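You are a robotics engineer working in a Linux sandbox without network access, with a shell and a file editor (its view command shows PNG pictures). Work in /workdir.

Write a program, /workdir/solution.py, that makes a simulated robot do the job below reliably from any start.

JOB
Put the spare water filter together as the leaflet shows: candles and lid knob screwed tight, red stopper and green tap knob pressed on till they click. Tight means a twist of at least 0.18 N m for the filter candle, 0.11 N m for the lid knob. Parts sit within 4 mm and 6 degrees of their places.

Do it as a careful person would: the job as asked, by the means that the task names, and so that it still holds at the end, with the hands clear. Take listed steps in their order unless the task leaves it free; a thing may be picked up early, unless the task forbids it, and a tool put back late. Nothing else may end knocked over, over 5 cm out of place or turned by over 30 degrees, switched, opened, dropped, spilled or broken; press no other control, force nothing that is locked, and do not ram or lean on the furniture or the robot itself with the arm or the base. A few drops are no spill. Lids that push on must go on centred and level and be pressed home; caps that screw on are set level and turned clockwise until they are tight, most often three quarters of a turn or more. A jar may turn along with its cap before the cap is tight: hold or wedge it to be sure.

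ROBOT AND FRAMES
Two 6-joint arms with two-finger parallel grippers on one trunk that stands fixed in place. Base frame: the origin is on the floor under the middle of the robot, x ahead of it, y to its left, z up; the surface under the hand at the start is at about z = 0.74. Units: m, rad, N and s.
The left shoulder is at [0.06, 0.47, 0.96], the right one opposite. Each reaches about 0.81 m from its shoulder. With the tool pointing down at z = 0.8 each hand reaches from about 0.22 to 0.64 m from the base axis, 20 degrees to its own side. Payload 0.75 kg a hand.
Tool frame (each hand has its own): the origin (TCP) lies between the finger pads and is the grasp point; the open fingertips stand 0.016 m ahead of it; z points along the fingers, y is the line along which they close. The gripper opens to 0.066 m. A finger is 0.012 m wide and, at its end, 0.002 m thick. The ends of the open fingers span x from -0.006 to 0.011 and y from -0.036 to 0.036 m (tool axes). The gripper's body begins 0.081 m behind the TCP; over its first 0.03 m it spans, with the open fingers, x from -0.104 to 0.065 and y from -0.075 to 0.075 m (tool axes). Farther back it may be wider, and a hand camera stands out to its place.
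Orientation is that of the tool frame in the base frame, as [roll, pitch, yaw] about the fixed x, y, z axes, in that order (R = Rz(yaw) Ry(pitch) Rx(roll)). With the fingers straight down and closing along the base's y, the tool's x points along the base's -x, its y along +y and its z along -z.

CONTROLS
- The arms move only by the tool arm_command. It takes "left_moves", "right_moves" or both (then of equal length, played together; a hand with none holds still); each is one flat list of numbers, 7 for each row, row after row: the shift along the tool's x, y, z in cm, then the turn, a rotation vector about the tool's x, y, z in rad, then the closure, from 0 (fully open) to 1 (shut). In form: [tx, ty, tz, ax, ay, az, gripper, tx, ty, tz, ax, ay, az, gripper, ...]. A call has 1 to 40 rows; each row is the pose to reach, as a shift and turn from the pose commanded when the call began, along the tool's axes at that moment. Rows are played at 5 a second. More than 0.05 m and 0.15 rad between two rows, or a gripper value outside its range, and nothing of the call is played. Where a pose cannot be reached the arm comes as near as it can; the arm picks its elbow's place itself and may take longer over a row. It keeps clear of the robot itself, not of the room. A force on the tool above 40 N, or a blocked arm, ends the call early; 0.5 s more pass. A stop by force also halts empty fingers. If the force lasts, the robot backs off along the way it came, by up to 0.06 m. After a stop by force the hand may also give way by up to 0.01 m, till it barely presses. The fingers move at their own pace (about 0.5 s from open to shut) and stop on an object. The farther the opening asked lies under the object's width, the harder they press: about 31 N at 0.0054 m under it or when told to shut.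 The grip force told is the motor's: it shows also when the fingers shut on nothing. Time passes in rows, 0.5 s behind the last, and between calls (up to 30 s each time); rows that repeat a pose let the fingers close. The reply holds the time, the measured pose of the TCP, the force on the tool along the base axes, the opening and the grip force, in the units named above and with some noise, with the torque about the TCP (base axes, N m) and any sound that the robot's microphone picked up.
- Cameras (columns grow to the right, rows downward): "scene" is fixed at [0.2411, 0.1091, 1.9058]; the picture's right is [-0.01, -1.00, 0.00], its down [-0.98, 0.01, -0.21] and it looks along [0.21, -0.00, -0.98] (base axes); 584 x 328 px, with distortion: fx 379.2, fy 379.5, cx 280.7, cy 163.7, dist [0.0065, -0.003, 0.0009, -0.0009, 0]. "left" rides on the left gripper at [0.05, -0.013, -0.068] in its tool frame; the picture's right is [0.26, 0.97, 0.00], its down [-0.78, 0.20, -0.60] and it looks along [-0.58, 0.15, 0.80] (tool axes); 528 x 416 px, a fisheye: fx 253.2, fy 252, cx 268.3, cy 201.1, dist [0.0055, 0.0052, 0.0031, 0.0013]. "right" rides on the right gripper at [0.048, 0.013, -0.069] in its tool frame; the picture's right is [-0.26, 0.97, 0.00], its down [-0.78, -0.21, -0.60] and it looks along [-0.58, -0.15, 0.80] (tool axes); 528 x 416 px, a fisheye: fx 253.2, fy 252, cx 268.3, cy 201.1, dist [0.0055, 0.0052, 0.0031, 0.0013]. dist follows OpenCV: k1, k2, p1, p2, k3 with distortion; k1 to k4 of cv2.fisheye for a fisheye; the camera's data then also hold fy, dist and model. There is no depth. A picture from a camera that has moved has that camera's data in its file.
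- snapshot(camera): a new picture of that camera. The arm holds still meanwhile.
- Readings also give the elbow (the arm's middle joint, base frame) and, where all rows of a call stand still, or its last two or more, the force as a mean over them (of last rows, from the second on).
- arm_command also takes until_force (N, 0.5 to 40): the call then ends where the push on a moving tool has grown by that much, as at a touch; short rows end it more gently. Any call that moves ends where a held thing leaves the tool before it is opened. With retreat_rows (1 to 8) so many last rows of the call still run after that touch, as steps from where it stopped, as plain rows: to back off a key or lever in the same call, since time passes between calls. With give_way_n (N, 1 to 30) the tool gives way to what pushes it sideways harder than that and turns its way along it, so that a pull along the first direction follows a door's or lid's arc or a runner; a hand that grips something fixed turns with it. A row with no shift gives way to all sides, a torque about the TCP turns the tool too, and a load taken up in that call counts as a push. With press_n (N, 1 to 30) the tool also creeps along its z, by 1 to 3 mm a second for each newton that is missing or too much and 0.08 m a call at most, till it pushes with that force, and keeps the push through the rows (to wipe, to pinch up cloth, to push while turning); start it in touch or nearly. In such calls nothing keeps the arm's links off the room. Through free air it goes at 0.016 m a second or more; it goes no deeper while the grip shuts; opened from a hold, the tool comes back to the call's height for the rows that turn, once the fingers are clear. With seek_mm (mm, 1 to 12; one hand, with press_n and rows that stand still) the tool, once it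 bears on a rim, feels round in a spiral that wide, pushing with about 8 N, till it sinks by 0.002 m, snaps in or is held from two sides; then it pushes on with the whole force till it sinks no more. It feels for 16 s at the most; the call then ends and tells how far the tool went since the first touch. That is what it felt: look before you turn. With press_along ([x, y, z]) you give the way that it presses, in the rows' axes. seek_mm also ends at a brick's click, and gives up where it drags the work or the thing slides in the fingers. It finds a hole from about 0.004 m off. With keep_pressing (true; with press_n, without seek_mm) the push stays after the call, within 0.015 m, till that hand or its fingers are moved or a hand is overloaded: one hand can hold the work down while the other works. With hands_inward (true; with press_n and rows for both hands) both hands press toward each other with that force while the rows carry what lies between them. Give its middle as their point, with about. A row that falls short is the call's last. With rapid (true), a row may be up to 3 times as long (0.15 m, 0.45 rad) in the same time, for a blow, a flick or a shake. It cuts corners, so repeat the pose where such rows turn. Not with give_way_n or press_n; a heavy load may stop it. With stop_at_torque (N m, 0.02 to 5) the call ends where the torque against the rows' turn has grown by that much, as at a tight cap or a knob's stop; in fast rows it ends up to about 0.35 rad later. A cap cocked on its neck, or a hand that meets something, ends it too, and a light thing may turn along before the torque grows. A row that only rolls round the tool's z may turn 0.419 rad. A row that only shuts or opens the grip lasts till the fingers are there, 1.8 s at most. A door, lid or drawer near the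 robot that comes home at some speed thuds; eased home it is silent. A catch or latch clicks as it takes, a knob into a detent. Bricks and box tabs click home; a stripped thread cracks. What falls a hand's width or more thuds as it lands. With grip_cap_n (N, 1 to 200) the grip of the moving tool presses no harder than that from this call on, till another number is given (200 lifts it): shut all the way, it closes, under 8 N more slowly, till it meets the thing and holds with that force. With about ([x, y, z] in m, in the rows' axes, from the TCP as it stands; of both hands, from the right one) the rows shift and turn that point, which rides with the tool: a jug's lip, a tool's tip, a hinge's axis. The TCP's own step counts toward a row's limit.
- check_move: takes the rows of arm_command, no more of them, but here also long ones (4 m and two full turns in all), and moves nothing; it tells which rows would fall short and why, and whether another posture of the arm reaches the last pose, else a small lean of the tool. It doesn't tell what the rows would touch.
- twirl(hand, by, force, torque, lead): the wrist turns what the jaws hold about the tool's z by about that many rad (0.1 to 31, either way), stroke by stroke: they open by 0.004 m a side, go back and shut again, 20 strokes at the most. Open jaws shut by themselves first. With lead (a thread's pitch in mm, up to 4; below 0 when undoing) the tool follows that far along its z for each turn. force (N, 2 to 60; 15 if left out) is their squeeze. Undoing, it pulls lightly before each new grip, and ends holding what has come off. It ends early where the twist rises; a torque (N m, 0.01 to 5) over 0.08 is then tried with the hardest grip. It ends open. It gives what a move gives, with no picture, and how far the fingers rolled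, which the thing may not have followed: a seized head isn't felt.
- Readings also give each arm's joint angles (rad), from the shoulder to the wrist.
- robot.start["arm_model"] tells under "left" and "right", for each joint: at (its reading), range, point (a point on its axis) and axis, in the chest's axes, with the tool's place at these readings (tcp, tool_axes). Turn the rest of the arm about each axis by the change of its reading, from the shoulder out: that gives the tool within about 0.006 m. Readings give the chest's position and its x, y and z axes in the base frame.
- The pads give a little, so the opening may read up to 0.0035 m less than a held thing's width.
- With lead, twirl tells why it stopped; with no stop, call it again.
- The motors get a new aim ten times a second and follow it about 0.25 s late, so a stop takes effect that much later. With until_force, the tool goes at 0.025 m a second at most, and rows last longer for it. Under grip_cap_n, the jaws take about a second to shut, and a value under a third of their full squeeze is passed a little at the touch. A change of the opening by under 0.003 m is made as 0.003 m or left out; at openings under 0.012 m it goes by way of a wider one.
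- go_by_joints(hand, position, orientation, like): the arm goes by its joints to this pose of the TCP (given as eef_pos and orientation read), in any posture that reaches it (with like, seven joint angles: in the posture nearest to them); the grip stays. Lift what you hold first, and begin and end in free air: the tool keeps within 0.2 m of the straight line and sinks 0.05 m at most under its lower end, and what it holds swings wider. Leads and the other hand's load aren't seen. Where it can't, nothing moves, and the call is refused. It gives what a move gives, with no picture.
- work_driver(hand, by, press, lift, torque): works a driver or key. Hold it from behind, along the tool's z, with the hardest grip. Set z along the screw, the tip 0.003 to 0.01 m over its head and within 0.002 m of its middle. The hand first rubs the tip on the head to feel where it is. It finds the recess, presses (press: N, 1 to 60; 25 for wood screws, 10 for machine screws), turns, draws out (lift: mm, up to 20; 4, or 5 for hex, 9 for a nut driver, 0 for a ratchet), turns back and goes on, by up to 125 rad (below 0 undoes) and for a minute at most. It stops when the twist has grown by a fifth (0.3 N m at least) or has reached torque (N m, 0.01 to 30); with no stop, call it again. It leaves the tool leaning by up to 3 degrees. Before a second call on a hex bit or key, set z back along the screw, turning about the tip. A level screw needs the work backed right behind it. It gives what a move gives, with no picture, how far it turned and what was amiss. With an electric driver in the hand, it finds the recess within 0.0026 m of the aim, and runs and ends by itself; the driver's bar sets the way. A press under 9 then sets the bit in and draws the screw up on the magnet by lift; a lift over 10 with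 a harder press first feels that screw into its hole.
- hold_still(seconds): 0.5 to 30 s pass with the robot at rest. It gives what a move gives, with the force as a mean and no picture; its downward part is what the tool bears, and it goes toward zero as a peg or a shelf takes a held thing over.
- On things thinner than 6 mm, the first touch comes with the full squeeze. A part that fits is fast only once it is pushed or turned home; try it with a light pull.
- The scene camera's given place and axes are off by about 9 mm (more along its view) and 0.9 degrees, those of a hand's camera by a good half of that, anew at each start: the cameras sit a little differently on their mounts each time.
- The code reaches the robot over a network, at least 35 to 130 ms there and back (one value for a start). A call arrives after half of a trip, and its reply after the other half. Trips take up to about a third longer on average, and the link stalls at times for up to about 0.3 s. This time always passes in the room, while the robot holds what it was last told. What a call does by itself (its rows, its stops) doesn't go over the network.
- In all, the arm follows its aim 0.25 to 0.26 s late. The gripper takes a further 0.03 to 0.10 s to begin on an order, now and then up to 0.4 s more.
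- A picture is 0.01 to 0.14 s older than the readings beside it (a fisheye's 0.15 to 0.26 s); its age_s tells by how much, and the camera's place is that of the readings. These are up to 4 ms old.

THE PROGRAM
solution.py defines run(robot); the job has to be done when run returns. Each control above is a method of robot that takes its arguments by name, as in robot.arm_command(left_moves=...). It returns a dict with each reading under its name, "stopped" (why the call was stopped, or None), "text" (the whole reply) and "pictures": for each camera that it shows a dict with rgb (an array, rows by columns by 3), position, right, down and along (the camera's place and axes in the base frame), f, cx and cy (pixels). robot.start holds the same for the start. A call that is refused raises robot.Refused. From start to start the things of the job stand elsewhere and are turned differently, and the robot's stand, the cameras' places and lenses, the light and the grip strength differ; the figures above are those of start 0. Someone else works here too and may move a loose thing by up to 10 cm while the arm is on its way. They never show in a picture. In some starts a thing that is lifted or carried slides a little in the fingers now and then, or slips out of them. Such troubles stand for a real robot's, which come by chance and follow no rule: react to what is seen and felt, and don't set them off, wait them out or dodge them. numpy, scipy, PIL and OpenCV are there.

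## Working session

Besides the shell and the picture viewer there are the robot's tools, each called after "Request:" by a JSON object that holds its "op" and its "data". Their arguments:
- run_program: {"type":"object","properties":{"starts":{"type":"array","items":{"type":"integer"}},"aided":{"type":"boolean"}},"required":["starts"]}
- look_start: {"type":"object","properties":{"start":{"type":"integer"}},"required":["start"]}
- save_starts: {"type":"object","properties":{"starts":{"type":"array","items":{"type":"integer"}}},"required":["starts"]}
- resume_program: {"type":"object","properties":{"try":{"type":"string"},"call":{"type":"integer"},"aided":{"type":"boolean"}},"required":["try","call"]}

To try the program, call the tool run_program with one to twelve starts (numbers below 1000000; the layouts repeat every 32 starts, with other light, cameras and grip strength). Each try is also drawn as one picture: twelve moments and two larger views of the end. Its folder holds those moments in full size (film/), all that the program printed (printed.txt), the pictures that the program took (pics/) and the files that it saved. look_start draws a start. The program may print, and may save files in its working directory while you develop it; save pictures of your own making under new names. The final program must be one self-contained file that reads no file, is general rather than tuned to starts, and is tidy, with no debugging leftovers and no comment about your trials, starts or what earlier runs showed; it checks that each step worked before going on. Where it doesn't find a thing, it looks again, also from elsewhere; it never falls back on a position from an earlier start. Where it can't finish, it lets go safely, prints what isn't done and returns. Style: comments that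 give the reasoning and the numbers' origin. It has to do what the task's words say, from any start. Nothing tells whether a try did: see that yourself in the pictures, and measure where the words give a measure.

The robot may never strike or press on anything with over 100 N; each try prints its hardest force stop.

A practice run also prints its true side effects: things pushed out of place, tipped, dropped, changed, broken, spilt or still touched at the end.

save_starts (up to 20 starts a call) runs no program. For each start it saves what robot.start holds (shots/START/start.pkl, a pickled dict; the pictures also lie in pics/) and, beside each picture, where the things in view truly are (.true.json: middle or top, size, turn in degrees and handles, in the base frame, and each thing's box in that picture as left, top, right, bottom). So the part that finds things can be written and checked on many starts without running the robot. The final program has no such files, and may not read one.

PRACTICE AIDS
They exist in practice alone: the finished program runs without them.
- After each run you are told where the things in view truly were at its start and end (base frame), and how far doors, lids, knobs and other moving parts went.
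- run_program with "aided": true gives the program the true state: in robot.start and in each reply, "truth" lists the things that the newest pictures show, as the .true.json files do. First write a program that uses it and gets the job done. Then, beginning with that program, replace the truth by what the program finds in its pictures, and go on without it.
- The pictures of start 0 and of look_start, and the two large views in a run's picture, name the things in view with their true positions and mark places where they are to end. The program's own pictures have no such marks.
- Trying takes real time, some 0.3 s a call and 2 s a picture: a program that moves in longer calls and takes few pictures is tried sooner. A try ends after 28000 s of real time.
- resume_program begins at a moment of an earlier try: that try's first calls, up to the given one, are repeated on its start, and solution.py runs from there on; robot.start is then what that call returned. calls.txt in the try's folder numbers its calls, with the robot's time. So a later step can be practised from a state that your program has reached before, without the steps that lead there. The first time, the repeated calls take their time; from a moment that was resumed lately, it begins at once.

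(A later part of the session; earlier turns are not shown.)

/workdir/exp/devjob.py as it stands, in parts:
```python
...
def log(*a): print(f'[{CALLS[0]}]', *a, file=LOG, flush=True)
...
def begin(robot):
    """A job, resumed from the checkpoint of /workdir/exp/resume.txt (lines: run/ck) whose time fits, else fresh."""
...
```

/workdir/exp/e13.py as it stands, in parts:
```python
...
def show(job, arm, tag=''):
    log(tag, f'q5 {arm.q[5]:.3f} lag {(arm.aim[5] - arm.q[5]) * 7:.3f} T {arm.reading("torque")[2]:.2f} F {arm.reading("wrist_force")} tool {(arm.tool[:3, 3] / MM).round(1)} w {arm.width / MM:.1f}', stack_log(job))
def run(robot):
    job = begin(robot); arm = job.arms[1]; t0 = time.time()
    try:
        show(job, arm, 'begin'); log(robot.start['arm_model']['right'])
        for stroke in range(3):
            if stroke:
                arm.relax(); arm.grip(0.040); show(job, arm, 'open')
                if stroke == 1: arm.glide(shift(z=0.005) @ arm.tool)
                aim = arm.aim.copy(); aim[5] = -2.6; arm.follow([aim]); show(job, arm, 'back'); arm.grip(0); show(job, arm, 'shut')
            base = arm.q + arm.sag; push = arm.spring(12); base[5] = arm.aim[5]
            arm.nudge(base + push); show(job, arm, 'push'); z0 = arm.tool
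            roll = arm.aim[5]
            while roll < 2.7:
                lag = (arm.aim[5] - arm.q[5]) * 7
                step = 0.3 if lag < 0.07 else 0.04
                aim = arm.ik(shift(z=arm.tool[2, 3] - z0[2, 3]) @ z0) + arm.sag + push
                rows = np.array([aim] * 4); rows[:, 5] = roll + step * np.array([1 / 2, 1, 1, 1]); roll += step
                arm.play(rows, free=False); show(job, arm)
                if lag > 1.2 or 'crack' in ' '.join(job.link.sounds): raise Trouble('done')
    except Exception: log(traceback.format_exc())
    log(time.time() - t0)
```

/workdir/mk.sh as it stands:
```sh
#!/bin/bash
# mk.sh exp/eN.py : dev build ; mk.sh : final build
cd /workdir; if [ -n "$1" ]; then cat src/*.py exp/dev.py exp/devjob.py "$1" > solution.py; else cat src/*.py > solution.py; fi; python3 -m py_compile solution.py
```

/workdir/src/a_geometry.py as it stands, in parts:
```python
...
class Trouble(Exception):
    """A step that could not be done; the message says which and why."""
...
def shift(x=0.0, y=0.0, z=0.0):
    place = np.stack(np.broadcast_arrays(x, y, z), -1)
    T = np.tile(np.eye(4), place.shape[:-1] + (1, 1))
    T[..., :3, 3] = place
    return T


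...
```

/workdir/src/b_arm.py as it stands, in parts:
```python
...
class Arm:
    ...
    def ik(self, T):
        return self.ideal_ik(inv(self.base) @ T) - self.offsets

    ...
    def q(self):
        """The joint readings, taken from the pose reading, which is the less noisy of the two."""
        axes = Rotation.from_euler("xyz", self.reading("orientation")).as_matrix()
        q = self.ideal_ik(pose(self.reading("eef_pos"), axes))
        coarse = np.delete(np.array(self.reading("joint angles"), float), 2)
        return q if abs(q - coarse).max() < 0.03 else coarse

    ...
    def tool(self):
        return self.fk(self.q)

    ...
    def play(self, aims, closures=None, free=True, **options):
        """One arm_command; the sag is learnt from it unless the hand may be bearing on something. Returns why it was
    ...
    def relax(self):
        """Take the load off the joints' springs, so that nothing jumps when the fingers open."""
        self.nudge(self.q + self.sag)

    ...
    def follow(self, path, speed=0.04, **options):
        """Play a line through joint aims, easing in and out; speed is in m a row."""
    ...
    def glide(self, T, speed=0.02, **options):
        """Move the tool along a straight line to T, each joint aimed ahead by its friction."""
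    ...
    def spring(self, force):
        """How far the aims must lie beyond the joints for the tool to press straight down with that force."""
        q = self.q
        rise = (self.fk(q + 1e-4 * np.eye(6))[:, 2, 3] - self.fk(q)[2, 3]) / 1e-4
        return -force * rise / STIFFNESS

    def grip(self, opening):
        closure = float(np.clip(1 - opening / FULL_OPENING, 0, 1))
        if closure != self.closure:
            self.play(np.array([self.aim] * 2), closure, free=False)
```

```bash
cd /workdir; cut -c1-900 runs/019_start3/log.txt | sed -n 3p; cut -c1-200 runs/019_start3/log.txt | grep -v spring | sed -n '4,200p' | sed 's/  */ /g'
```

```text
[324] {'at': [0.87249, 0.08063, 0.0, 1.38457, -0.0014, 1.68965, 0.869], 'range': [[-3.05433, 3.05433], [-1.81514, 1.22173], [0.0, 0.0], [0.03491, 3.10669], [-3.05433, 3.05433], [-1.8326, 2.19911], [-3.05433, 3.05433]], 'point': [[0.06, -0.47, -0.048], [0.06, -0.47, 0.0], [0.06, -0.47, 0.0], [0.1137, -0.406, 0.2942], [0.2416, -0.2537, 0.3153], [0.3055, -0.1776, 0.3259], [0.3047, -0.1787, 0.2211]], 'axis': [[0.0, 0.0, 1.0], [-0.7659, 0.6429, 0.0], [0.0, 0.0, 0.0], [-0.7659, 0.6429, 0.0], [0.6394, 0.7616, 0.1054], [-0.7658, 0.6431, -0.0013], [-0.0075, -0.0111, -0.9999]], 'slides': [False, False, False, False, False, False, False], 'tcp': [0.3041, -0.1798, 0.1261], 'tool_axes': [[-1.0, -0.0025, 0.0068], [-0.0026, 0.9999, -0.011], [-0.0067, -0.0111, -0.9999]]}
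[325] push q5 -1.284 lag -0.001 T 0.02 F [6.1, 4.0, 7.1] tool [ 481. -218.6 816.5] w 31.7 [ 490. -250.] -90.0 | [-30. -12. 49.] y36 t0
[326] q5 -0.991 lag 0.049 T 0.00 F [4.3, 1.6, 12.6] tool [ 480.7 -218.8 816.4] w 31.7 [ 490. -250.] -90.0 | [-30. -12. 49.] y19 t0
[327] q5 -0.692 lag 0.057 T 0.04 F [2.2, 1.0, 9.1] tool [ 480.4 -218.7 816.4] w 31.7 [ 490. -250.] -90.0 | [-30. -12. 49.] y2 t0
[328] q5 -0.393 lag 0.059 T 0.07 F [2.8, 0.6, 9.0] tool [ 480.3 -218.7 816. ] w 31.7 [ 490. -250.] -90.0 | [-30. -12. 49.] y-15 t0
[329] q5 -0.087 lag 0.019 T 0.04 F [1.5, 0.3, 9.7] tool [ 480. -218.6 816. ] w 31.7 [ 489. -250.] -90.0 | [-30. -12. 49.] y-33 t0
[330] q5 0.204 lag 0.083 T 0.06 F [3.4, 1.7, 8.1] tool [ 479.9 -218.5 815.9] w 31.7 [ 489. -250.] -90.0 | [-30. -12. 49.] y-49 t0
[331] q5 0.245 lag 0.078 T 0.05 F [4.2, 1.2, 11.0] tool [ 479.8 -218.5 815.8] w 31.7 [ 489. -250.] -90.0 | [-30. -12. 49.] y-52 t0
[332] q5 0.294 lag 0.014 T 0.01 F [0.8, 0.5, 9.7] tool [ 479.6 -218.3 816.2] w 31.7 [ 489. -250.] -90.0 | [-30. -12. 49.] y-54 t0
[333] q5 0.587 lag 0.059 T 0.01 F [4.0, 2.1, 8.6] tool [ 479.4 -218.1 816.1] w 31.7 [ 489. -250.] -91.0 | [-30. -13. 49.] y-70 t0
[334] q5 0.883 lag 0.086 T 0.01 F [2.1, 1.8, 7.1] tool [ 479.1 -217.9 816.1] w 31.7 [ 488. -250.] -91.0 | [-30. -12. 49.] y-87 t0
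[335] q5 0.935 lag 0.005 T 0.03 F [0.2, 0.1, 7.3] tool [ 478.8 -217.8 815.8] w 31.7 [ 488. -250.] -92.0 | [-30. -12. 49.] y271 t0
[336] q5 1.229 lag 0.044 T 0.04 F [0.3, 0.6, 7.9] tool [ 478.6 -217.4 815.7] w 31.7 [ 487. -250.] -92.0 | [-30. -12. 49.] y254 t0
[337] q5 1.528 lag 0.057 T 0.02 F [-0.2, 1.3, 5.6] tool [ 478.7 -217.4 815.6] w 31.7 [ 487. -250.] -92.0 | [-30. -12. 49.] y237 t0
[338] q5 1.826 lag 0.067 T 0.01 F [3.3, 2.2, 7.9] tool [ 478.7 -217.4 815.5] w 31.7 [ 487. -250.] -92.0 | [-30. -12. 49.] y220 t0
[339] q5 2.123 lag 0.087 T 0.06 F [4.1, 2.4, 9.0] tool [ 478.7 -217.5 815.4] w 31.7 [ 487. -251.] -92.0 | [-31. -12. 49.] y203 t0
[340] q5 2.170 lag 0.042 T 0.04 F [3.0, 1.9, 9.0] tool [ 478.6 -217.4 815.4] w 31.7 [ 487. -251.] -92.0 | [-31. -12. 49.] y200 t0
[341] q5 2.468 lag 0.053 T 0.08 F [0.7, 0.5, 8.1] tool [ 478.8 -217.7 815.3] w 31.7 [ 486. -251.] -93.0 | [-30. -12. 49.] y184 t0
[342] q5 2.772 lag 0.028 T 0.04 F [1.2, 0.4, 6.8] tool [ 478.8 -217.9 815.3] w 31.7 [ 486. -251.] -93.0 | [-30. -13. 48.] y167 t0
[344] open q5 2.770 lag 0.034 T 0.02 F [1.7, 1.2, 0.2] tool [ 478.4 -218.4 815.4] w 39.8 [ 485. -251.] -93.0 | [-30. -13. 48.] y167 t0
[348] back q5 -2.596 lag -0.031 T -0.02 F [2.4, 0.7, -0.4] tool [ 478.3 -217.2 824. ] w 39.8 [ 485. -251.] -93.0 | [-30. -13. 48.] y167 t0
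[349] shut q5 -2.604 lag 0.028 T -0.05 F [2.7, 1.4, -0.1] tool [ 478.4 -217.2 824.1] w 32.4 [ 485. -250.] -92.0 | [-30. -12. 49.] y166 t0
[350] push q5 -2.603 lag 0.020 T 0.03 F [1.7, 0.0, 9.8] tool [ 478.3 -217.5 824.1] w 32.4 [ 485. -250.] -92.0 | [-30. -12. 48.] y166 t0
[351] q5 -2.309 lag 0.061 T 0.03 F [-0.4, -1.1, 8.4] tool [ 478.4 -217.6 824.1] w 32.4 [ 485. -250.] -92.0 | [-30. -12. 48.] y150 t0
[352] q5 -2.015 lag 0.103 T 0.07 F [-0.8, -2.0, 8.7] tool [ 478.5 -217.7 824. ] w 32.4 [ 485. -250.] -92.0 | [-30. -12. 48.] y133 t0
[353] q5 -1.967 lag 0.048 T 0.01 F [-1.7, -0.3, 7.9] tool [ 478.4 -217.7 824. ] w 32.4 [ 485. -250.] -92.0 | [-30. -12. 48.] y130 t0
[354] q5 -1.671 lag 0.080 T 0.04 F [-1.0, -1.0, 10.3] tool [ 478.4 -217.7 824. ] w 32.4 [ 485. -250.] -93.0 | [-30. -13. 48.] y114 t0
[355] q5 -1.631 lag 0.075 T 0.02 F [-2.2, -0.8, 8.5] tool [ 478.4 -217.7 824. ] w 32.4 [ 485. -250.] -93.0 | [-30. -13. 48.] y112 t0
[356] q5 -1.592 lag 0.082 T 0.08 F [-2.5, -1.6, 8.2] tool [ 478.3 -217.6 824. ] w 32.4 [ 485. -250.] -93.0 | [-30. -13. 48.] y109 t0
[357] q5 -1.554 lag 0.097 T 0.05 F [-0.6, 0.3, 7.9] tool [ 478.3 -217.5 824. ] w 32.4 [ 484. -250.] -93.0 | [-30. -12. 48.] y107 t0
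[358] q5 -1.515 lag 0.106 T 0.09 F [-0.5, -0.2, 9.5] tool [ 478.2 -217.5 824. ] w 32.4 [ 484. -250.] -93.0 | [-30. -12. 48.] y105 t0
[359] q5 -1.471 lag 0.080 T 0.09 F [0.5, -0.4, 8.4] tool [ 478.2 -217.4 823.9] w 32.4 [ 484. -250.] -93.0 | [-30. -12. 48.] y103 t0
[360] q5 -1.434 lag 0.096 T 0.04 F [-1.0, -0.8, 8.9] tool [ 478.1 -217.4 823.9] w 32.4 [ 484. -250.] -93.0 | [-30. -12. 48.] y100 t0
[361] q5 -1.394 lag 0.099 T 0.04 F [-0.8, -0.3, 8.8] tool [ 478.1 -217.3 823.9] w 32.4 [ 484. -249.] -93.0 | [-29. -12. 48.] y98 t0
[362] q5 -1.355 lag 0.103 T 0.08 F [-0.9, 0.6, 7.8] tool [ 478.1 -217.3 823.8] w 32.4 [ 484. -249.] -94.0 | [-29. -12. 48.] y97 t0
[363] q5 -1.317 lag 0.119 T 0.05 F [-1.2, -0.7, 7.8] tool [ 478. -217.3 823.8] w 32.4 [ 484. -249.] -94.0 | [-29. -12. 48.] y95 t0
[364] q5 -1.273 lag 0.088 T 0.03 F [-0.1, 0.2, 8.6] tool [ 478. -217.3 823.8] w 32.4 [ 484. -249.] -94.0 | [-29. -12. 48.] y92 t0
[365] q5 -1.235 lag 0.105 T 0.05 F [-0.5, -0.5, 7.7] tool [ 478. -217.3 823.8] w 32.4 [ 484. -249.] -94.0 | [-29. -12. 48.] y90 t0
[366] q5 -1.196 lag 0.115 T 0.03 F [0.4, -1.4, 7.6] tool [ 477.9 -217.3 823.8] w 32.4 [ 484. -249.] -94.0 | [-29. -12. 48.] y88 t0
[367] q5 -1.151 lag 0.078 T 0.07 F [-2.5, -1.4, 7.6] tool [ 477.9 -217.3 823.8] w 32.4 [ 484. -249.] -94.0 | [-29. -12. 48.] y85 t0
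[368] q5 -1.113 lag 0.089 T 0.03 F [-0.4, -0.3, 8.8] tool [ 477.9 -217.3 823.7] w 32.4 [ 484. -249.] -94.0 | [-29. -12. 48.] y83 t0
[369] q5 -1.076 lag 0.114 T 0.07 F [-1.2, -0.2, 8.9] tool [ 477.9 -217.3 823.7] w 32.4 [ 484. -249.] -94.0 | [-29. -12. 48.] y81 t0
[370] q5 -1.031 lag 0.077 T 0.03 F [-0.8, -0.5, 9.7] tool [ 477.9 -217.3 823.7] w 32.4 [ 484. -249.] -94.0 | [-29. -12. 48.] y78 t0
[371] q5 -0.994 lag 0.101 T 0.05 F [-0.4, -0.1, 8.9] tool [ 477.8 -217.3 823.7] w 32.4 [ 484. -249.] -94.0 | [-29. -12. 48.] y76 t0
[372] q5 -0.956 lag 0.112 T 0.07 F [0.3, -0.8, 8.0] tool [ 477.7 -217.3 823.7] w 32.4 [ 484. -249.] -94.0 | [-29. -12. 48.] y74 t0
[373] q5 -0.914 lag 0.096 T 0.05 F [-1.3, -1.2, 8.5] tool [ 477.7 -217.3 823.7] w 32.4 [ 484. -249.] -94.0 | [-29. -12. 48.] y71 t0
[374] q5 -0.879 lag 0.130 T 0.05 F [-1.5, -0.7, 6.6] tool [ 477.7 -217.3 823.7] w 32.4 [ 484. -249.] -94.0 | [-29. -12. 48.] y69 t0
[375] q5 -0.834 lag 0.096 T 0.03 F [0.9, 1.7, 12.2] tool [ 477.7 -217.4 823.6] w 32.4 [ 484. -249.] -94.0 | [-29. -12. 48.] y67 t0
[376] q5 -0.792 lag 0.085 T 0.04 F [0.5, 0.3, 10.9] tool [ 477.3 -217.6 823.5] w 32.4 [ 484. -249.] -94.0 | [-29. -12. 48.] y65 t0
[377] q5 -0.748 lag 0.054 T 0.03 F [-1.8, -0.4, 8.6] tool [ 477.2 -217.5 823.6] w 32.4 [ 484. -249.] -94.0 | [-29. -12. 48.] y62 t0
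[378] q5 -0.452 lag 0.084 T 0.08 F [0.2, -0.1, 12.4] tool [ 477. -217.5 823.4] w 32.4 [ 484. -249.] -94.0 | [-29. -12. 48.] y45 t0
[379] q5 -0.413 lag 0.089 T 0.06 F [-0.6, -1.1, 13.1] tool [ 477. -217.5 823.4] w 32.4 [ 484. -249.] -94.0 | [-29. -12. 48.] y43 t0
[380] q5 -0.370 lag 0.067 T 0.05 F [1.4, 0.3, 13.5] tool [ 477. -217.4 823.4] w 32.4 [ 484. -249.] -94.0 | [-30. -12. 48.] y40 t0
[381] q5 -0.075 lag 0.108 T 0.08 F [-1.6, -1.3, 8.7] tool [ 476.9 -217.3 823.5] w 32.4 [ 484. -249.] -94.0 | [-30. -12. 48.] y23 t0
[382] q5 -0.031 lag 0.079 T -0.01 F [0.7, 0.2, 13.0] tool [ 477. -217.3 823.4] w 32.4 [ 484. -249.] -94.0 | [-30. -12. 48.] y21 t0
[383] q5 0.010 lag 0.070 T 0.02 F [0.1, 0.3, 11.9] tool [ 477. -217.3 823.4] w 32.4 [ 484. -249.] -94.0 | [-30. -12. 48.] y19 t0
[384] q5 0.046 lag 0.100 T 0.07 F [1.1, 0.1, 13.9] tool [ 477. -217.3 823.3] w 32.4 [ 484. -249.] -94.0 | [-30. -12. 48.] y17 t0
[385] q5 0.093 lag 0.051 T 0.00 F [-0.6, 0.0, 7.6] tool [ 477. -217.2 823.4] w 32.4 [ 484. -249.] -94.0 | [-30. -12. 48.] y14 t0
[386] q5 0.385 lag 0.107 T 0.06 F [-1.1, -0.3, 9.7] tool [ 476.9 -216.8 823.4] w 32.4 [ 484. -249.] -94.0 | [-30. -12. 48.] y-3 t0
[387] q5 0.435 lag 0.038 T 0.02 F [0.5, -0.1, 11.1] tool [ 476.9 -216.8 823.3] w 32.4 [ 484. -249.] -94.0 | [-30. -12. 48.] y-6 t0
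[388] q5 0.726 lag 0.098 T -0.01 F [0.6, 0.4, 11.8] tool [ 476.7 -216.7 823.2] w 32.4 [ 484. -249.] -94.0 | [-30. -12. 48.] y-23 t0
[389] q5 0.777 lag 0.023 T 0.03 F [0.5, 0.3, 11.4] tool [ 476.6 -216.6 823.2] w 32.4 [ 484. -249.] -94.0 | [-30. -12. 48.] y-25 t0
[390] q5 1.066 lag 0.096 T 0.02 F [-1.3, -0.9, 8.4] tool [ 476.7 -216.3 823.1] w 32.4 [ 484. -249.] -94.0 | [-30. -12. 48.] y-42 t0
[391] q5 1.106 lag 0.099 T 0.02 F [0.3, -0.1, 13.6] tool [ 476.8 -216.4 822.9] w 32.4 [ 484. -249.] -94.0 | [-30. -12. 48.] y-44 t0
[392] q5 1.148 lag 0.082 T 0.02 F [-1.8, -0.6, 7.3] tool [ 476.7 -216.3 823. ] w 32.4 [ 484. -249.] -94.0 | [-30. -12. 48.] y-47 t0
[393] q5 1.194 lag 0.039 T -0.02 F [-2.4, -0.8, 7.4] tool [ 476.7 -216.2 823. ] w 32.4 [ 484. -249.] -94.0 | [-30. -12. 48.] y-49 t0
[394] q5 1.486 lag 0.096 T 0.05 F [-1.3, -1.7, 7.2] tool [ 476.8 -215.9 822.9] w 32.4 [ 484. -249.] -94.0 | [-30. -12. 48.] y-66 t0
[395] q5 1.523 lag 0.119 T 0.04 F [-2.3, -0.7, 8.3] tool [ 476.8 -215.9 822.9] w 32.4 [ 484. -249.] -94.0 | [-30. -12. 48.] y-68 t0
[396] q5 1.570 lag 0.067 T 0.04 F [-2.6, -1.0, 8.4] tool [ 476.8 -215.8 822.8] w 32.4 [ 484. -249.] -94.0 | [-30. -12. 47.] y-71 t0
[397] q5 1.870 lag 0.073 T 0.06 F [1.6, 1.1, 7.7] tool [ 477. -215.7 822.7] w 32.4 [ 484. -249.] -94.0 | [-30. -12. 47.] y272 t0
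[398] q5 1.905 lag 0.107 T 0.04 F [0.8, 0.5, 7.7] tool [ 477. -215.8 822.7] w 32.4 [ 484. -249.] -94.0 | [-30. -12. 47.] y270 t0
[399] q5 1.945 lag 0.104 T 0.03 F [1.1, 1.2, 8.0] tool [ 477. -215.8 822.7] w 32.4 [ 484. -249.] -94.0 | [-30. -12. 47.] y268 t0
[400] q5 1.990 lag 0.067 T 0.02 F [1.1, 1.6, 7.5] tool [ 477. -215.8 822.7] w 32.4 [ 484. -249.] -94.0 | [-30. -12. 47.] y265 t0
[401] q5 2.288 lag 0.083 T 0.02 F [1.8, 1.3, 7.6] tool [ 477.1 -215.8 822.6] w 32.4 [ 484. -249.] -94.0 | [-30. -12. 47.] y248 t0
[402] q5 2.329 lag 0.074 T 0.05 F [1.4, 1.1, 8.2] tool [ 477.1 -215.8 822.6] w 32.4 [ 484. -249.] -94.0 | [-29. -12. 47.] y246 t0
[403] q5 2.361 lag 0.131 T 0.07 F [2.8, 0.6, 8.8] tool [ 477.1 -215.8 822.6] w 32.4 [ 484. -249.] -94.0 | [-29. -12. 47.] y244 t0
[404] q5 2.403 lag 0.122 T 0.04 F [2.5, 1.8, 9.3] tool [ 477.1 -215.8 822.6] w 32.4 [ 484. -249.] -94.0 | [-29. -12. 47.] y241 t0
[405] q5 2.453 lag 0.050 T 0.02 F [0.1, 0.8, 7.6] tool [ 477.1 -215.9 822.6] w 32.4 [ 484. -249.] -94.0 | [-29. -12. 47.] y239 t0
[406] q5 2.747 lag 0.089 T 0.04 F [2.4, 1.0, 7.5] tool [ 477.1 -216.1 822.5] w 32.4 [ 483. -250.] -94.0 | [-30. -11. 47.] y222 t0
[408] open q5 2.743 lag 0.011 T -0.01 F [0.9, 0.0, 0.6] tool [ 477.2 -216.7 822.6] w 40.5 [ 483. -250.] -94.0 | [-30. -11. 47.] y222 t0
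[411] back q5 -2.595 lag -0.034 T -0.01 F [-0.1, 0.0, 0.1] tool [ 477.3 -215.7 823.5] w 40.5 [ 483. -250.] -94.0 | [-30. -11. 47.] y222 t0
[412] shut q5 -2.597 lag -0.023 T 0.02 F [-0.3, -0.3, 0.4] tool [ 477.5 -215.9 823.5] w 32.9 [ 483. -249.] -95.0 | [-30. -12. 47.] y223 t0
[413] push q5 -2.598 lag -0.016 T -0.04 F [1.4, -0.9, 9.1] tool [ 477.6 -216.1 823.4] w 32.9 [ 483. -249.] -95.0 | [-30. -12. 47.] y223 t0
[414] q5 -2.310 lag 0.068 T 0.01 F [0.3, -0.4, 10.3] tool [ 477.6 -216.1 823.4] w 32.9 [ 483. -249.] -95.0 | [-30. -12. 47.] y206 t0
[415] q5 -2.010 lag 0.069 T 0.02 F [-1.4, -0.7, 9.2] tool [ 477.6 -216.2 823.4] w 32.9 [ 483. -249.] -95.0 | [-30. -12. 47.] y189 t0
[416] q5 -1.715 lag 0.105 T 0.04 F [-0.2, -1.3, 7.7] tool [ 477.4 -216.2 823.3] w 32.9 [ 483. -249.] -95.0 | [-30. -12. 47.] y172 t0
[417] q5 -1.671 lag 0.080 T 0.03 F [-1.0, 0.0, 8.2] tool [ 477.3 -216.2 823.2] w 32.9 [ 483. -249.] -95.0 | [-30. -12. 47.] y170 t0
[418] q5 -1.632 lag 0.083 T 0.05 F [0.3, -0.8, 6.2] tool [ 477.2 -216.3 823.2] w 32.9 [ 483. -249.] -95.0 | [-30. -12. 47.] y168 t0
[419] q5 -1.596 lag 0.114 T 0.08 F [-0.7, 0.1, 7.7] tool [ 477.2 -216.3 823.1] w 32.9 [ 483. -249.] -95.0 | [-30. -12. 47.] y166 t0
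[420] q5 -1.549 lag 0.063 T 0.02 F [0.1, 0.5, 7.4] tool [ 477.2 -216.3 823.1] w 32.9 [ 483. -249.] -95.0 | [-30. -12. 47.] y163 t0
[421] q5 -1.251 lag 0.074 T 0.03 F [-1.1, -0.2, 6.3] tool [ 476.9 -216.4 823. ] w 32.9 [ 483. -249.] -95.0 | [-30. -12. 47.] y146 t0
[422] q5 -1.208 lag 0.059 T 0.04 F [1.3, 1.3, 11.4] tool [ 476.9 -216.4 822.9] w 32.9 [ 483. -249.] -95.0 | [-30. -12. 47.] y143 t0
[423] q5 -0.913 lag 0.092 T 0.04 F [1.9, 0.6, 12.7] tool [ 476.7 -216.4 822.9] w 32.9 [ 483. -249.] -95.0 | [-30. -12. 47.] y126 t0
[424] q5 -0.878 lag 0.123 T 0.06 F [1.1, 0.0, 11.5] tool [ 476.7 -216.4 822.9] w 32.9 [ 483. -249.] -95.0 | [-30. -12. 47.] y124 t0
[425] q5 -0.832 lag 0.084 T 0.05 F [1.3, 0.9, 12.2] tool [ 476.7 -216.2 822.8] w 32.9 [ 483. -249.] -95.0 | [-30. -12. 47.] y122 t0
[426] q5 -0.798 lag 0.128 T 0.05 F [1.8, 0.9, 13.1] tool [ 476.8 -216.2 822.8] w 32.9 [ 483. -249.] -95.0 | [-30. -12. 47.] y120 t0
[427] q5 -0.752 lag 0.087 T 0.06 F [-0.3, -0.3, 9.5] tool [ 476.7 -216.2 822.9] w 32.9 [ 483. -249.] -95.0 | [-30. -12. 47.] y117 t0
[428] q5 -0.716 lag 0.111 T 0.03 F [-0.8, -0.7, 8.3] tool [ 476.7 -216.2 822.9] w 32.9 [ 483. -249.] -95.0 | [-30. -12. 47.] y115 t0
[429] q5 -0.678 lag 0.125 T 0.03 F [1.1, 0.3, 11.6] tool [ 476.7 -216.2 822.8] w 32.9 [ 483. -249.] -95.0 | [-30. -12. 47.] y113 t0
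[430] q5 -0.630 lag 0.067 T 0.02 F [0.3, 0.1, 12.0] tool [ 476.7 -216.2 822.8] w 32.9 [ 483. -249.] -95.0 | [-30. -12. 47.] y110 t0
[431] q5 -0.335 lag 0.108 T 0.03 F [-2.1, -1.1, 8.2] tool [ 476.4 -216.1 822.8] w 32.9 [ 483. -249.] -95.0 | [-30. -12. 47.] y93 t0
[432] q5 -0.288 lag 0.059 T 0.01 F [1.4, 0.2, 10.1] tool [ 476.4 -216.1 822.7] w 32.9 [ 483. -249.] -95.0 | [-30. -12. 47.] y91 t0
[433] q5 0.012 lag 0.056 T 0.04 F [0.3, -0.5, 9.7] tool [ 476.3 -215.9 822.6] w 32.9 [ 483. -249.] -95.0 | [-30. -12. 47.] y73 t0
[434] q5 0.312 lag 0.055 T 0.02 F [0.2, 0.6, 11.5] tool [ 476.1 -215.8 822.6] w 33.1 [ 483. -249.] -95.0 | [-30. -12. 47.] y56 t0
[435] q5 0.603 lag 0.118 T 0.06 F [-2.0, -1.7, 8.4] tool [ 476. -215.6 822.6] w 33.1 [ 483. -248.] -95.0 | [-30. -12. 47.] y39 t0
[436] q5 0.653 lag 0.050 T 0.05 F [-2.9, -0.9, 7.6] tool [ 476. -215.6 822.5] w 33.1 [ 483. -248.] -96.0 | [-30. -12. 46.] y37 t0
[437] q5 0.942 lag 0.127 T 0.05 F [-1.5, -0.1, 7.7] tool [ 476. -215.4 822.4] w 33.1 [ 483. -248.] -96.0 | [-30. -12. 46.] y21 t0
[438] q5 0.988 lag 0.085 T 0.00 F [-1.9, -0.1, 6.2] tool [ 476. -215.4 822.4] w 33.1 [ 483. -249.] -96.0 | [-31. -12. 46.] y18 t0
[439] q5 1.028 lag 0.084 T 0.02 F [0.2, 1.2, 12.8] tool [ 476.1 -215.4 822.2] w 33.1 [ 482. -249.] -96.0 | [-30. -11. 46.] y16 t0
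[440] q5 1.073 lag 0.051 T 0.03 F [-0.1, -0.2, 5.4] tool [ 476. -215.3 822.3] w 33.1 [ 482. -249.] -96.0 | [-31. -11. 46.] y13 t0
[441] q5 1.365 lag 0.106 T 0.08 F [-2.3, 0.2, 5.6] tool [ 476.1 -215.1 822. ] w 33.1 [ 482. -248.] -96.0 | [-30. -12. 46.] y-4 t0
[442] q5 1.404 lag 0.115 T 0.02 F [-1.0, -1.8, 6.4] tool [ 476.1 -215.1 821.9] w 33.1 [ 482. -248.] -96.0 | [-30. -12. 46.] y-6 t0
[443] q5 1.447 lag 0.091 T 0.05 F [-0.9, -1.0, 7.2] tool [ 476.1 -215.1 821.9] w 33.1 [ 482. -249.] -96.0 | [-31. -12. 46.] y-8 t0
[444] q5 1.487 lag 0.089 T 0.05 F [-1.7, -1.4, 9.4] tool [ 476.2 -215.1 821.8] w 33.1 [ 482. -249.] -96.0 | [-31. -12. 46.] y-11 t0
[445] q5 1.533 lag 0.051 T 0.03 F [-2.1, -1.1, 8.2] tool [ 476.2 -215.1 821.8] w 33.1 [ 482. -248.] -96.0 | [-30. -12. 46.] y-13 t0
[446] q5 1.832 lag 0.057 T 0.05 F [-0.9, -0.2, 8.4] tool [ 476.3 -215.1 821.7] w 33.1 [ 482. -249.] -96.0 | [-31. -12. 46.] y-30 t0
[447] q5 2.126 lag 0.096 T 0.02 F [2.5, 2.6, 9.7] tool [ 476.4 -215.1 821.7] w 33.1 [ 482. -249.] -96.0 | [-31. -12. 46.] y-47 t0
[448] q5 2.164 lag 0.111 T 0.02 F [0.9, 0.0, 8.2] tool [ 476.4 -215.2 821.6] w 33.1 [ 482. -249.] -96.0 | [-31. -12. 46.] y-50 t0
[449] q5 2.216 lag 0.029 T 0.05 F [-0.5, 1.3, 9.1] tool [ 476.4 -215.2 821.6] w 33.1 [ 482. -249.] -96.0 | [-31. -12. 46.] y-52 t0
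[450] q5 2.507 lag 0.093 T 0.03 F [1.9, 0.3, 9.0] tool [ 476.5 -215.3 821.6] w 33.1 [ 482. -249.] -96.0 | [-30. -12. 46.] y-69 t0
[451] q5 2.551 lag 0.065 T 0.03 F [0.5, -0.3, 9.0] tool [ 476.5 -215.3 821.5] w 33.1 [ 482. -249.] -96.0 | [-30. -12. 46.] y-72 t0
[452] q5 2.846 lag 0.096 T 0.03 F [-0.1, -1.5, 8.4] tool [ 476.6 -215.5 821.5] w 33.1 [ 481. -249.] -96.0 | [-30. -11. 46.] y271 t0
[452] 218.58808541297913
```

```bash
cd /workdir
python3 - <<'EOF'
s=open('/workdir/exp/e13.py').read()
i=s.index('def run')
s=s[:i]+'''def run(robot):
    job = begin(robot); arm = job.arms[1]; t0 = time.time(); home = arm.tool
    try:
        for stroke in range(5):
            if stroke:
                arm.relax(); arm.grip(0.040)
                if stroke == 1: arm.glide(shift(z=0.005) @ arm.tool)
                aim = arm.aim.copy(); aim[5] = -2.6; arm.follow([aim]); arm.grip(0); show(job, arm, 'shut')
            push = arm.spring(10); roll = arm.aim[5]
            while roll < 2.5:
                lag = (arm.aim[5] - arm.q[5]) * 7
                aim = arm.ik(shift(z=arm.tool[2, 3] - home[2, 3]) @ home) + arm.sag + push
                if stroke < 3:
                    rows = np.array([aim] * 9); rows[:, 5] = roll + np.arange(1, 10) * min(0.2, (2.7 - roll) / 9); roll = rows[-1, 5]
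                    if arm.play(rows, free=False, stop_at_torque=0.15): roll = arm.aim[5]
                else:
                    step = 0.2 if lag < 0.16 else 0.04
                    rows = np.array([aim] * 3); rows[:, 5] = roll + step; roll += step
                    arm.play(rows, free=False)
                show(job, arm)
                if lag > 1.5 or 'crack' in ' '.join(job.link.sounds): raise Trouble('done')
    except Exception: log(traceback.format_exc())
    log(time.time() - t0)
'''
open('/workdir/exp/e13.py','w').write(s)
EOF
./mk.sh exp/e13.py
```

```text
(no output)
```

Request:
{"op": "resume_program", "data": {"try": "018_start3", "call": 324, "aided": true}}

```text
start 3: the program ran to its end; ended at 442 s after 1 calls; force stops 0; side effects: wf candle0 is still touched; picture: runs/020_start3/film.png
truly, at the start (base frame, m): filter crock middle [0.433, -0.043, 0.8], turned 86.0 degrees; mineral cartridge middle [0.353, 0.294, 0.778], turned 121.0 degrees; filter collar middle [0.498, 0.186, 0.75], turned -95.0 degrees; upper chamber middle [0.49, -0.25, 0.787], turned -90.0 degrees; filter lid middle [0.305, 0.137, 0.762], turned -92.0 degrees; candle seal middle [0.422, -0.502, 0.745], turned -89.0 degrees; candle seal middle [0.619, -0.276, 0.745], turned -97.0 degrees; tap knob middle [0.37, -0.178, 0.75], turned -56.0 degrees; blanking stopper middle [0.566, -0.343, 0.749], turned 1.0 degrees; lid knob middle [0.559, 0.394, 0.751], turned -118.0 degrees; filter candle middle [0.315, -0.209, 0.757], turned 11.0 degrees; filter candle middle [0.472, -0.397, 0.757], turned 135.0 degrees; candle holder middle [0.32, -0.385, 0.748], turned -90.0 degrees
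truly, at the end (base frame, m): filter crock middle [0.433, -0.043, 0.8], turned 86.0 degrees; mineral cartridge middle [0.353, 0.294, 0.778], turned 121.0 degrees; filter collar middle [0.498, 0.186, 0.75], turned -95.0 degrees; upper chamber middle [0.49, -0.25, 0.788], turned -90.0 degrees; filter lid middle [0.305, 0.137, 0.762], turned -92.0 degrees; candle seal middle [0.478, -0.22, 0.748], turned -18.0 degrees; candle seal middle [0.477, -0.28, 0.748], turned 57.0 degrees; tap knob middle [0.37, -0.178, 0.75], turned -56.0 degrees; blanking stopper middle [0.566, -0.343, 0.749], turned 1.0 degrees; lid knob middle [0.559, 0.394, 0.751], turned -118.0 degrees; filter candle middle [0.478, -0.22, 0.79], turned -54.0 degrees; filter candle middle [0.472, -0.397, 0.757], turned 135.0 degrees; candle holder middle [0.316, -0.386, 0.748], turned -87.0 degrees; water filter leaflet middle [0.75, 0.062, 0.873], turned -103.0 degrees; mug middle [0.77, -0.47, 0.787], turned 110.0 degrees
```

```bash
cd /workdir; cut -c1-200 runs/020_start3/log.txt | grep -v spring | sed 's/  */ /g' | awk 'NR<25 || NR%2==0' | head -90
```

```text
[324] resumed 018_start3/ck_candleset.pkl
[324] Traceback (most recent call last):
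 File "solution.py", line 1801, in run
 if arm.play(rows, free=False, stop_at_torque=0.15): roll = arm.aim[5]
 ~~~~~~~~^^^^^^^^^^^^^^^^^^^^^^^^^^^^^^^^^^^^^^^
 File "solution.py", line 225, in play
 reply = self.link.call("arm_command", **{f"{self.side}_moves": self.rows(aims, closures)}, **options)
 File "solution.py", line 1713, in call
 r = _call(self, control, **k); CALLS[0] += 1
 File "solution.py", line 123, in call
 reply = getattr(self.robot, control)(**arguments)
 return self._answer()
 ~~~~~~~~~~~~^^
Refused: row 1 steps farther than a row can; nothing moved

[324] 0.18068385124206543
```

```bash
cd /workdir && python3 - <<'EOF'
s=open('/workdir/exp/e13.py').read()
s=s.replace("rows = np.array([aim] * 9); rows[:, 5] = roll + np.arange(1, 10)","rows = np.array([aim] * 10); rows[:, 5] = roll + np.arange(0, 10)")
s=s.replace("rows[:, 5] = roll + step; roll += step","rows[:, 5] = roll + step * np.array([0.5, 1, 1]); roll += step")
open('/workdir/exp/e13.py','w').write(s)
EOF
./mk.sh exp/e13.py
```

```text
(no output)
```

Request:
{"op": "resume_program", "data": {"try": "018_start3", "call": 324, "aided": true}}

```text
start 3: the program ran to its end; ended at 716 s after 193 calls; force stops 0; side effects: wf candle0 is still touched; picture: runs/021_start3/film.png
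truly, at the start (base frame, m): filter crock middle [0.433, -0.043, 0.8], turned 86.0 degrees; mineral cartridge middle [0.353, 0.294, 0.778], turned 121.0 degrees; filter collar middle [0.498, 0.186, 0.75], turned -95.0 degrees; upper chamber middle [0.49, -0.25, 0.787], turned -90.0 degrees; filter lid middle [0.305, 0.137, 0.762], turned -92.0 degrees; candle seal middle [0.422, -0.502, 0.745], turned -89.0 degrees; candle seal middle [0.619, -0.276, 0.745], turned -97.0 degrees; tap knob middle [0.37, -0.178, 0.75], turned -56.0 degrees; blanking stopper middle [0.566, -0.343, 0.749], turned 1.0 degrees; lid knob middle [0.559, 0.394, 0.751], turned -118.0 degrees; filter candle middle [0.315, -0.209, 0.757], turned 11.0 degrees; filter candle middle [0.472, -0.397, 0.757], turned 135.0 degrees; candle holder middle [0.32, -0.385, 0.748], turned -90.0 degrees
truly, at the end (base frame, m): filter crock middle [0.433, -0.043, 0.8], turned 86.0 degrees; mineral cartridge middle [0.353, 0.294, 0.778], turned 121.0 degrees; filter collar middle [0.498, 0.186, 0.75], turned -95.0 degrees; upper chamber middle [0.509, -0.225, 0.787], turned -31.0 degrees; filter lid middle [0.305, 0.137, 0.762], turned -92.0 degrees; candle seal middle [0.477, -0.22, 0.748], turned 41.0 degrees; candle seal middle [0.528, -0.251, 0.748], turned 116.0 degrees; tap knob middle [0.365, -0.171, 0.75], turned -44.0 degrees; blanking stopper middle [0.566, -0.343, 0.749], turned 1.0 degrees; lid knob middle [0.559, 0.394, 0.751], turned -118.0 degrees; filter candle middle [0.477, -0.22, 0.785], turned -14.0 degrees; filter candle middle [0.472, -0.397, 0.757], turned 135.0 degrees; candle holder middle [0.316, -0.386, 0.748], turned -87.0 degrees; water filter leaflet middle [0.75, 0.062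, 0.873], turned -103.0 degrees; mug middle [0.77, -0.47, 0.787], turned 110.0 degrees
```

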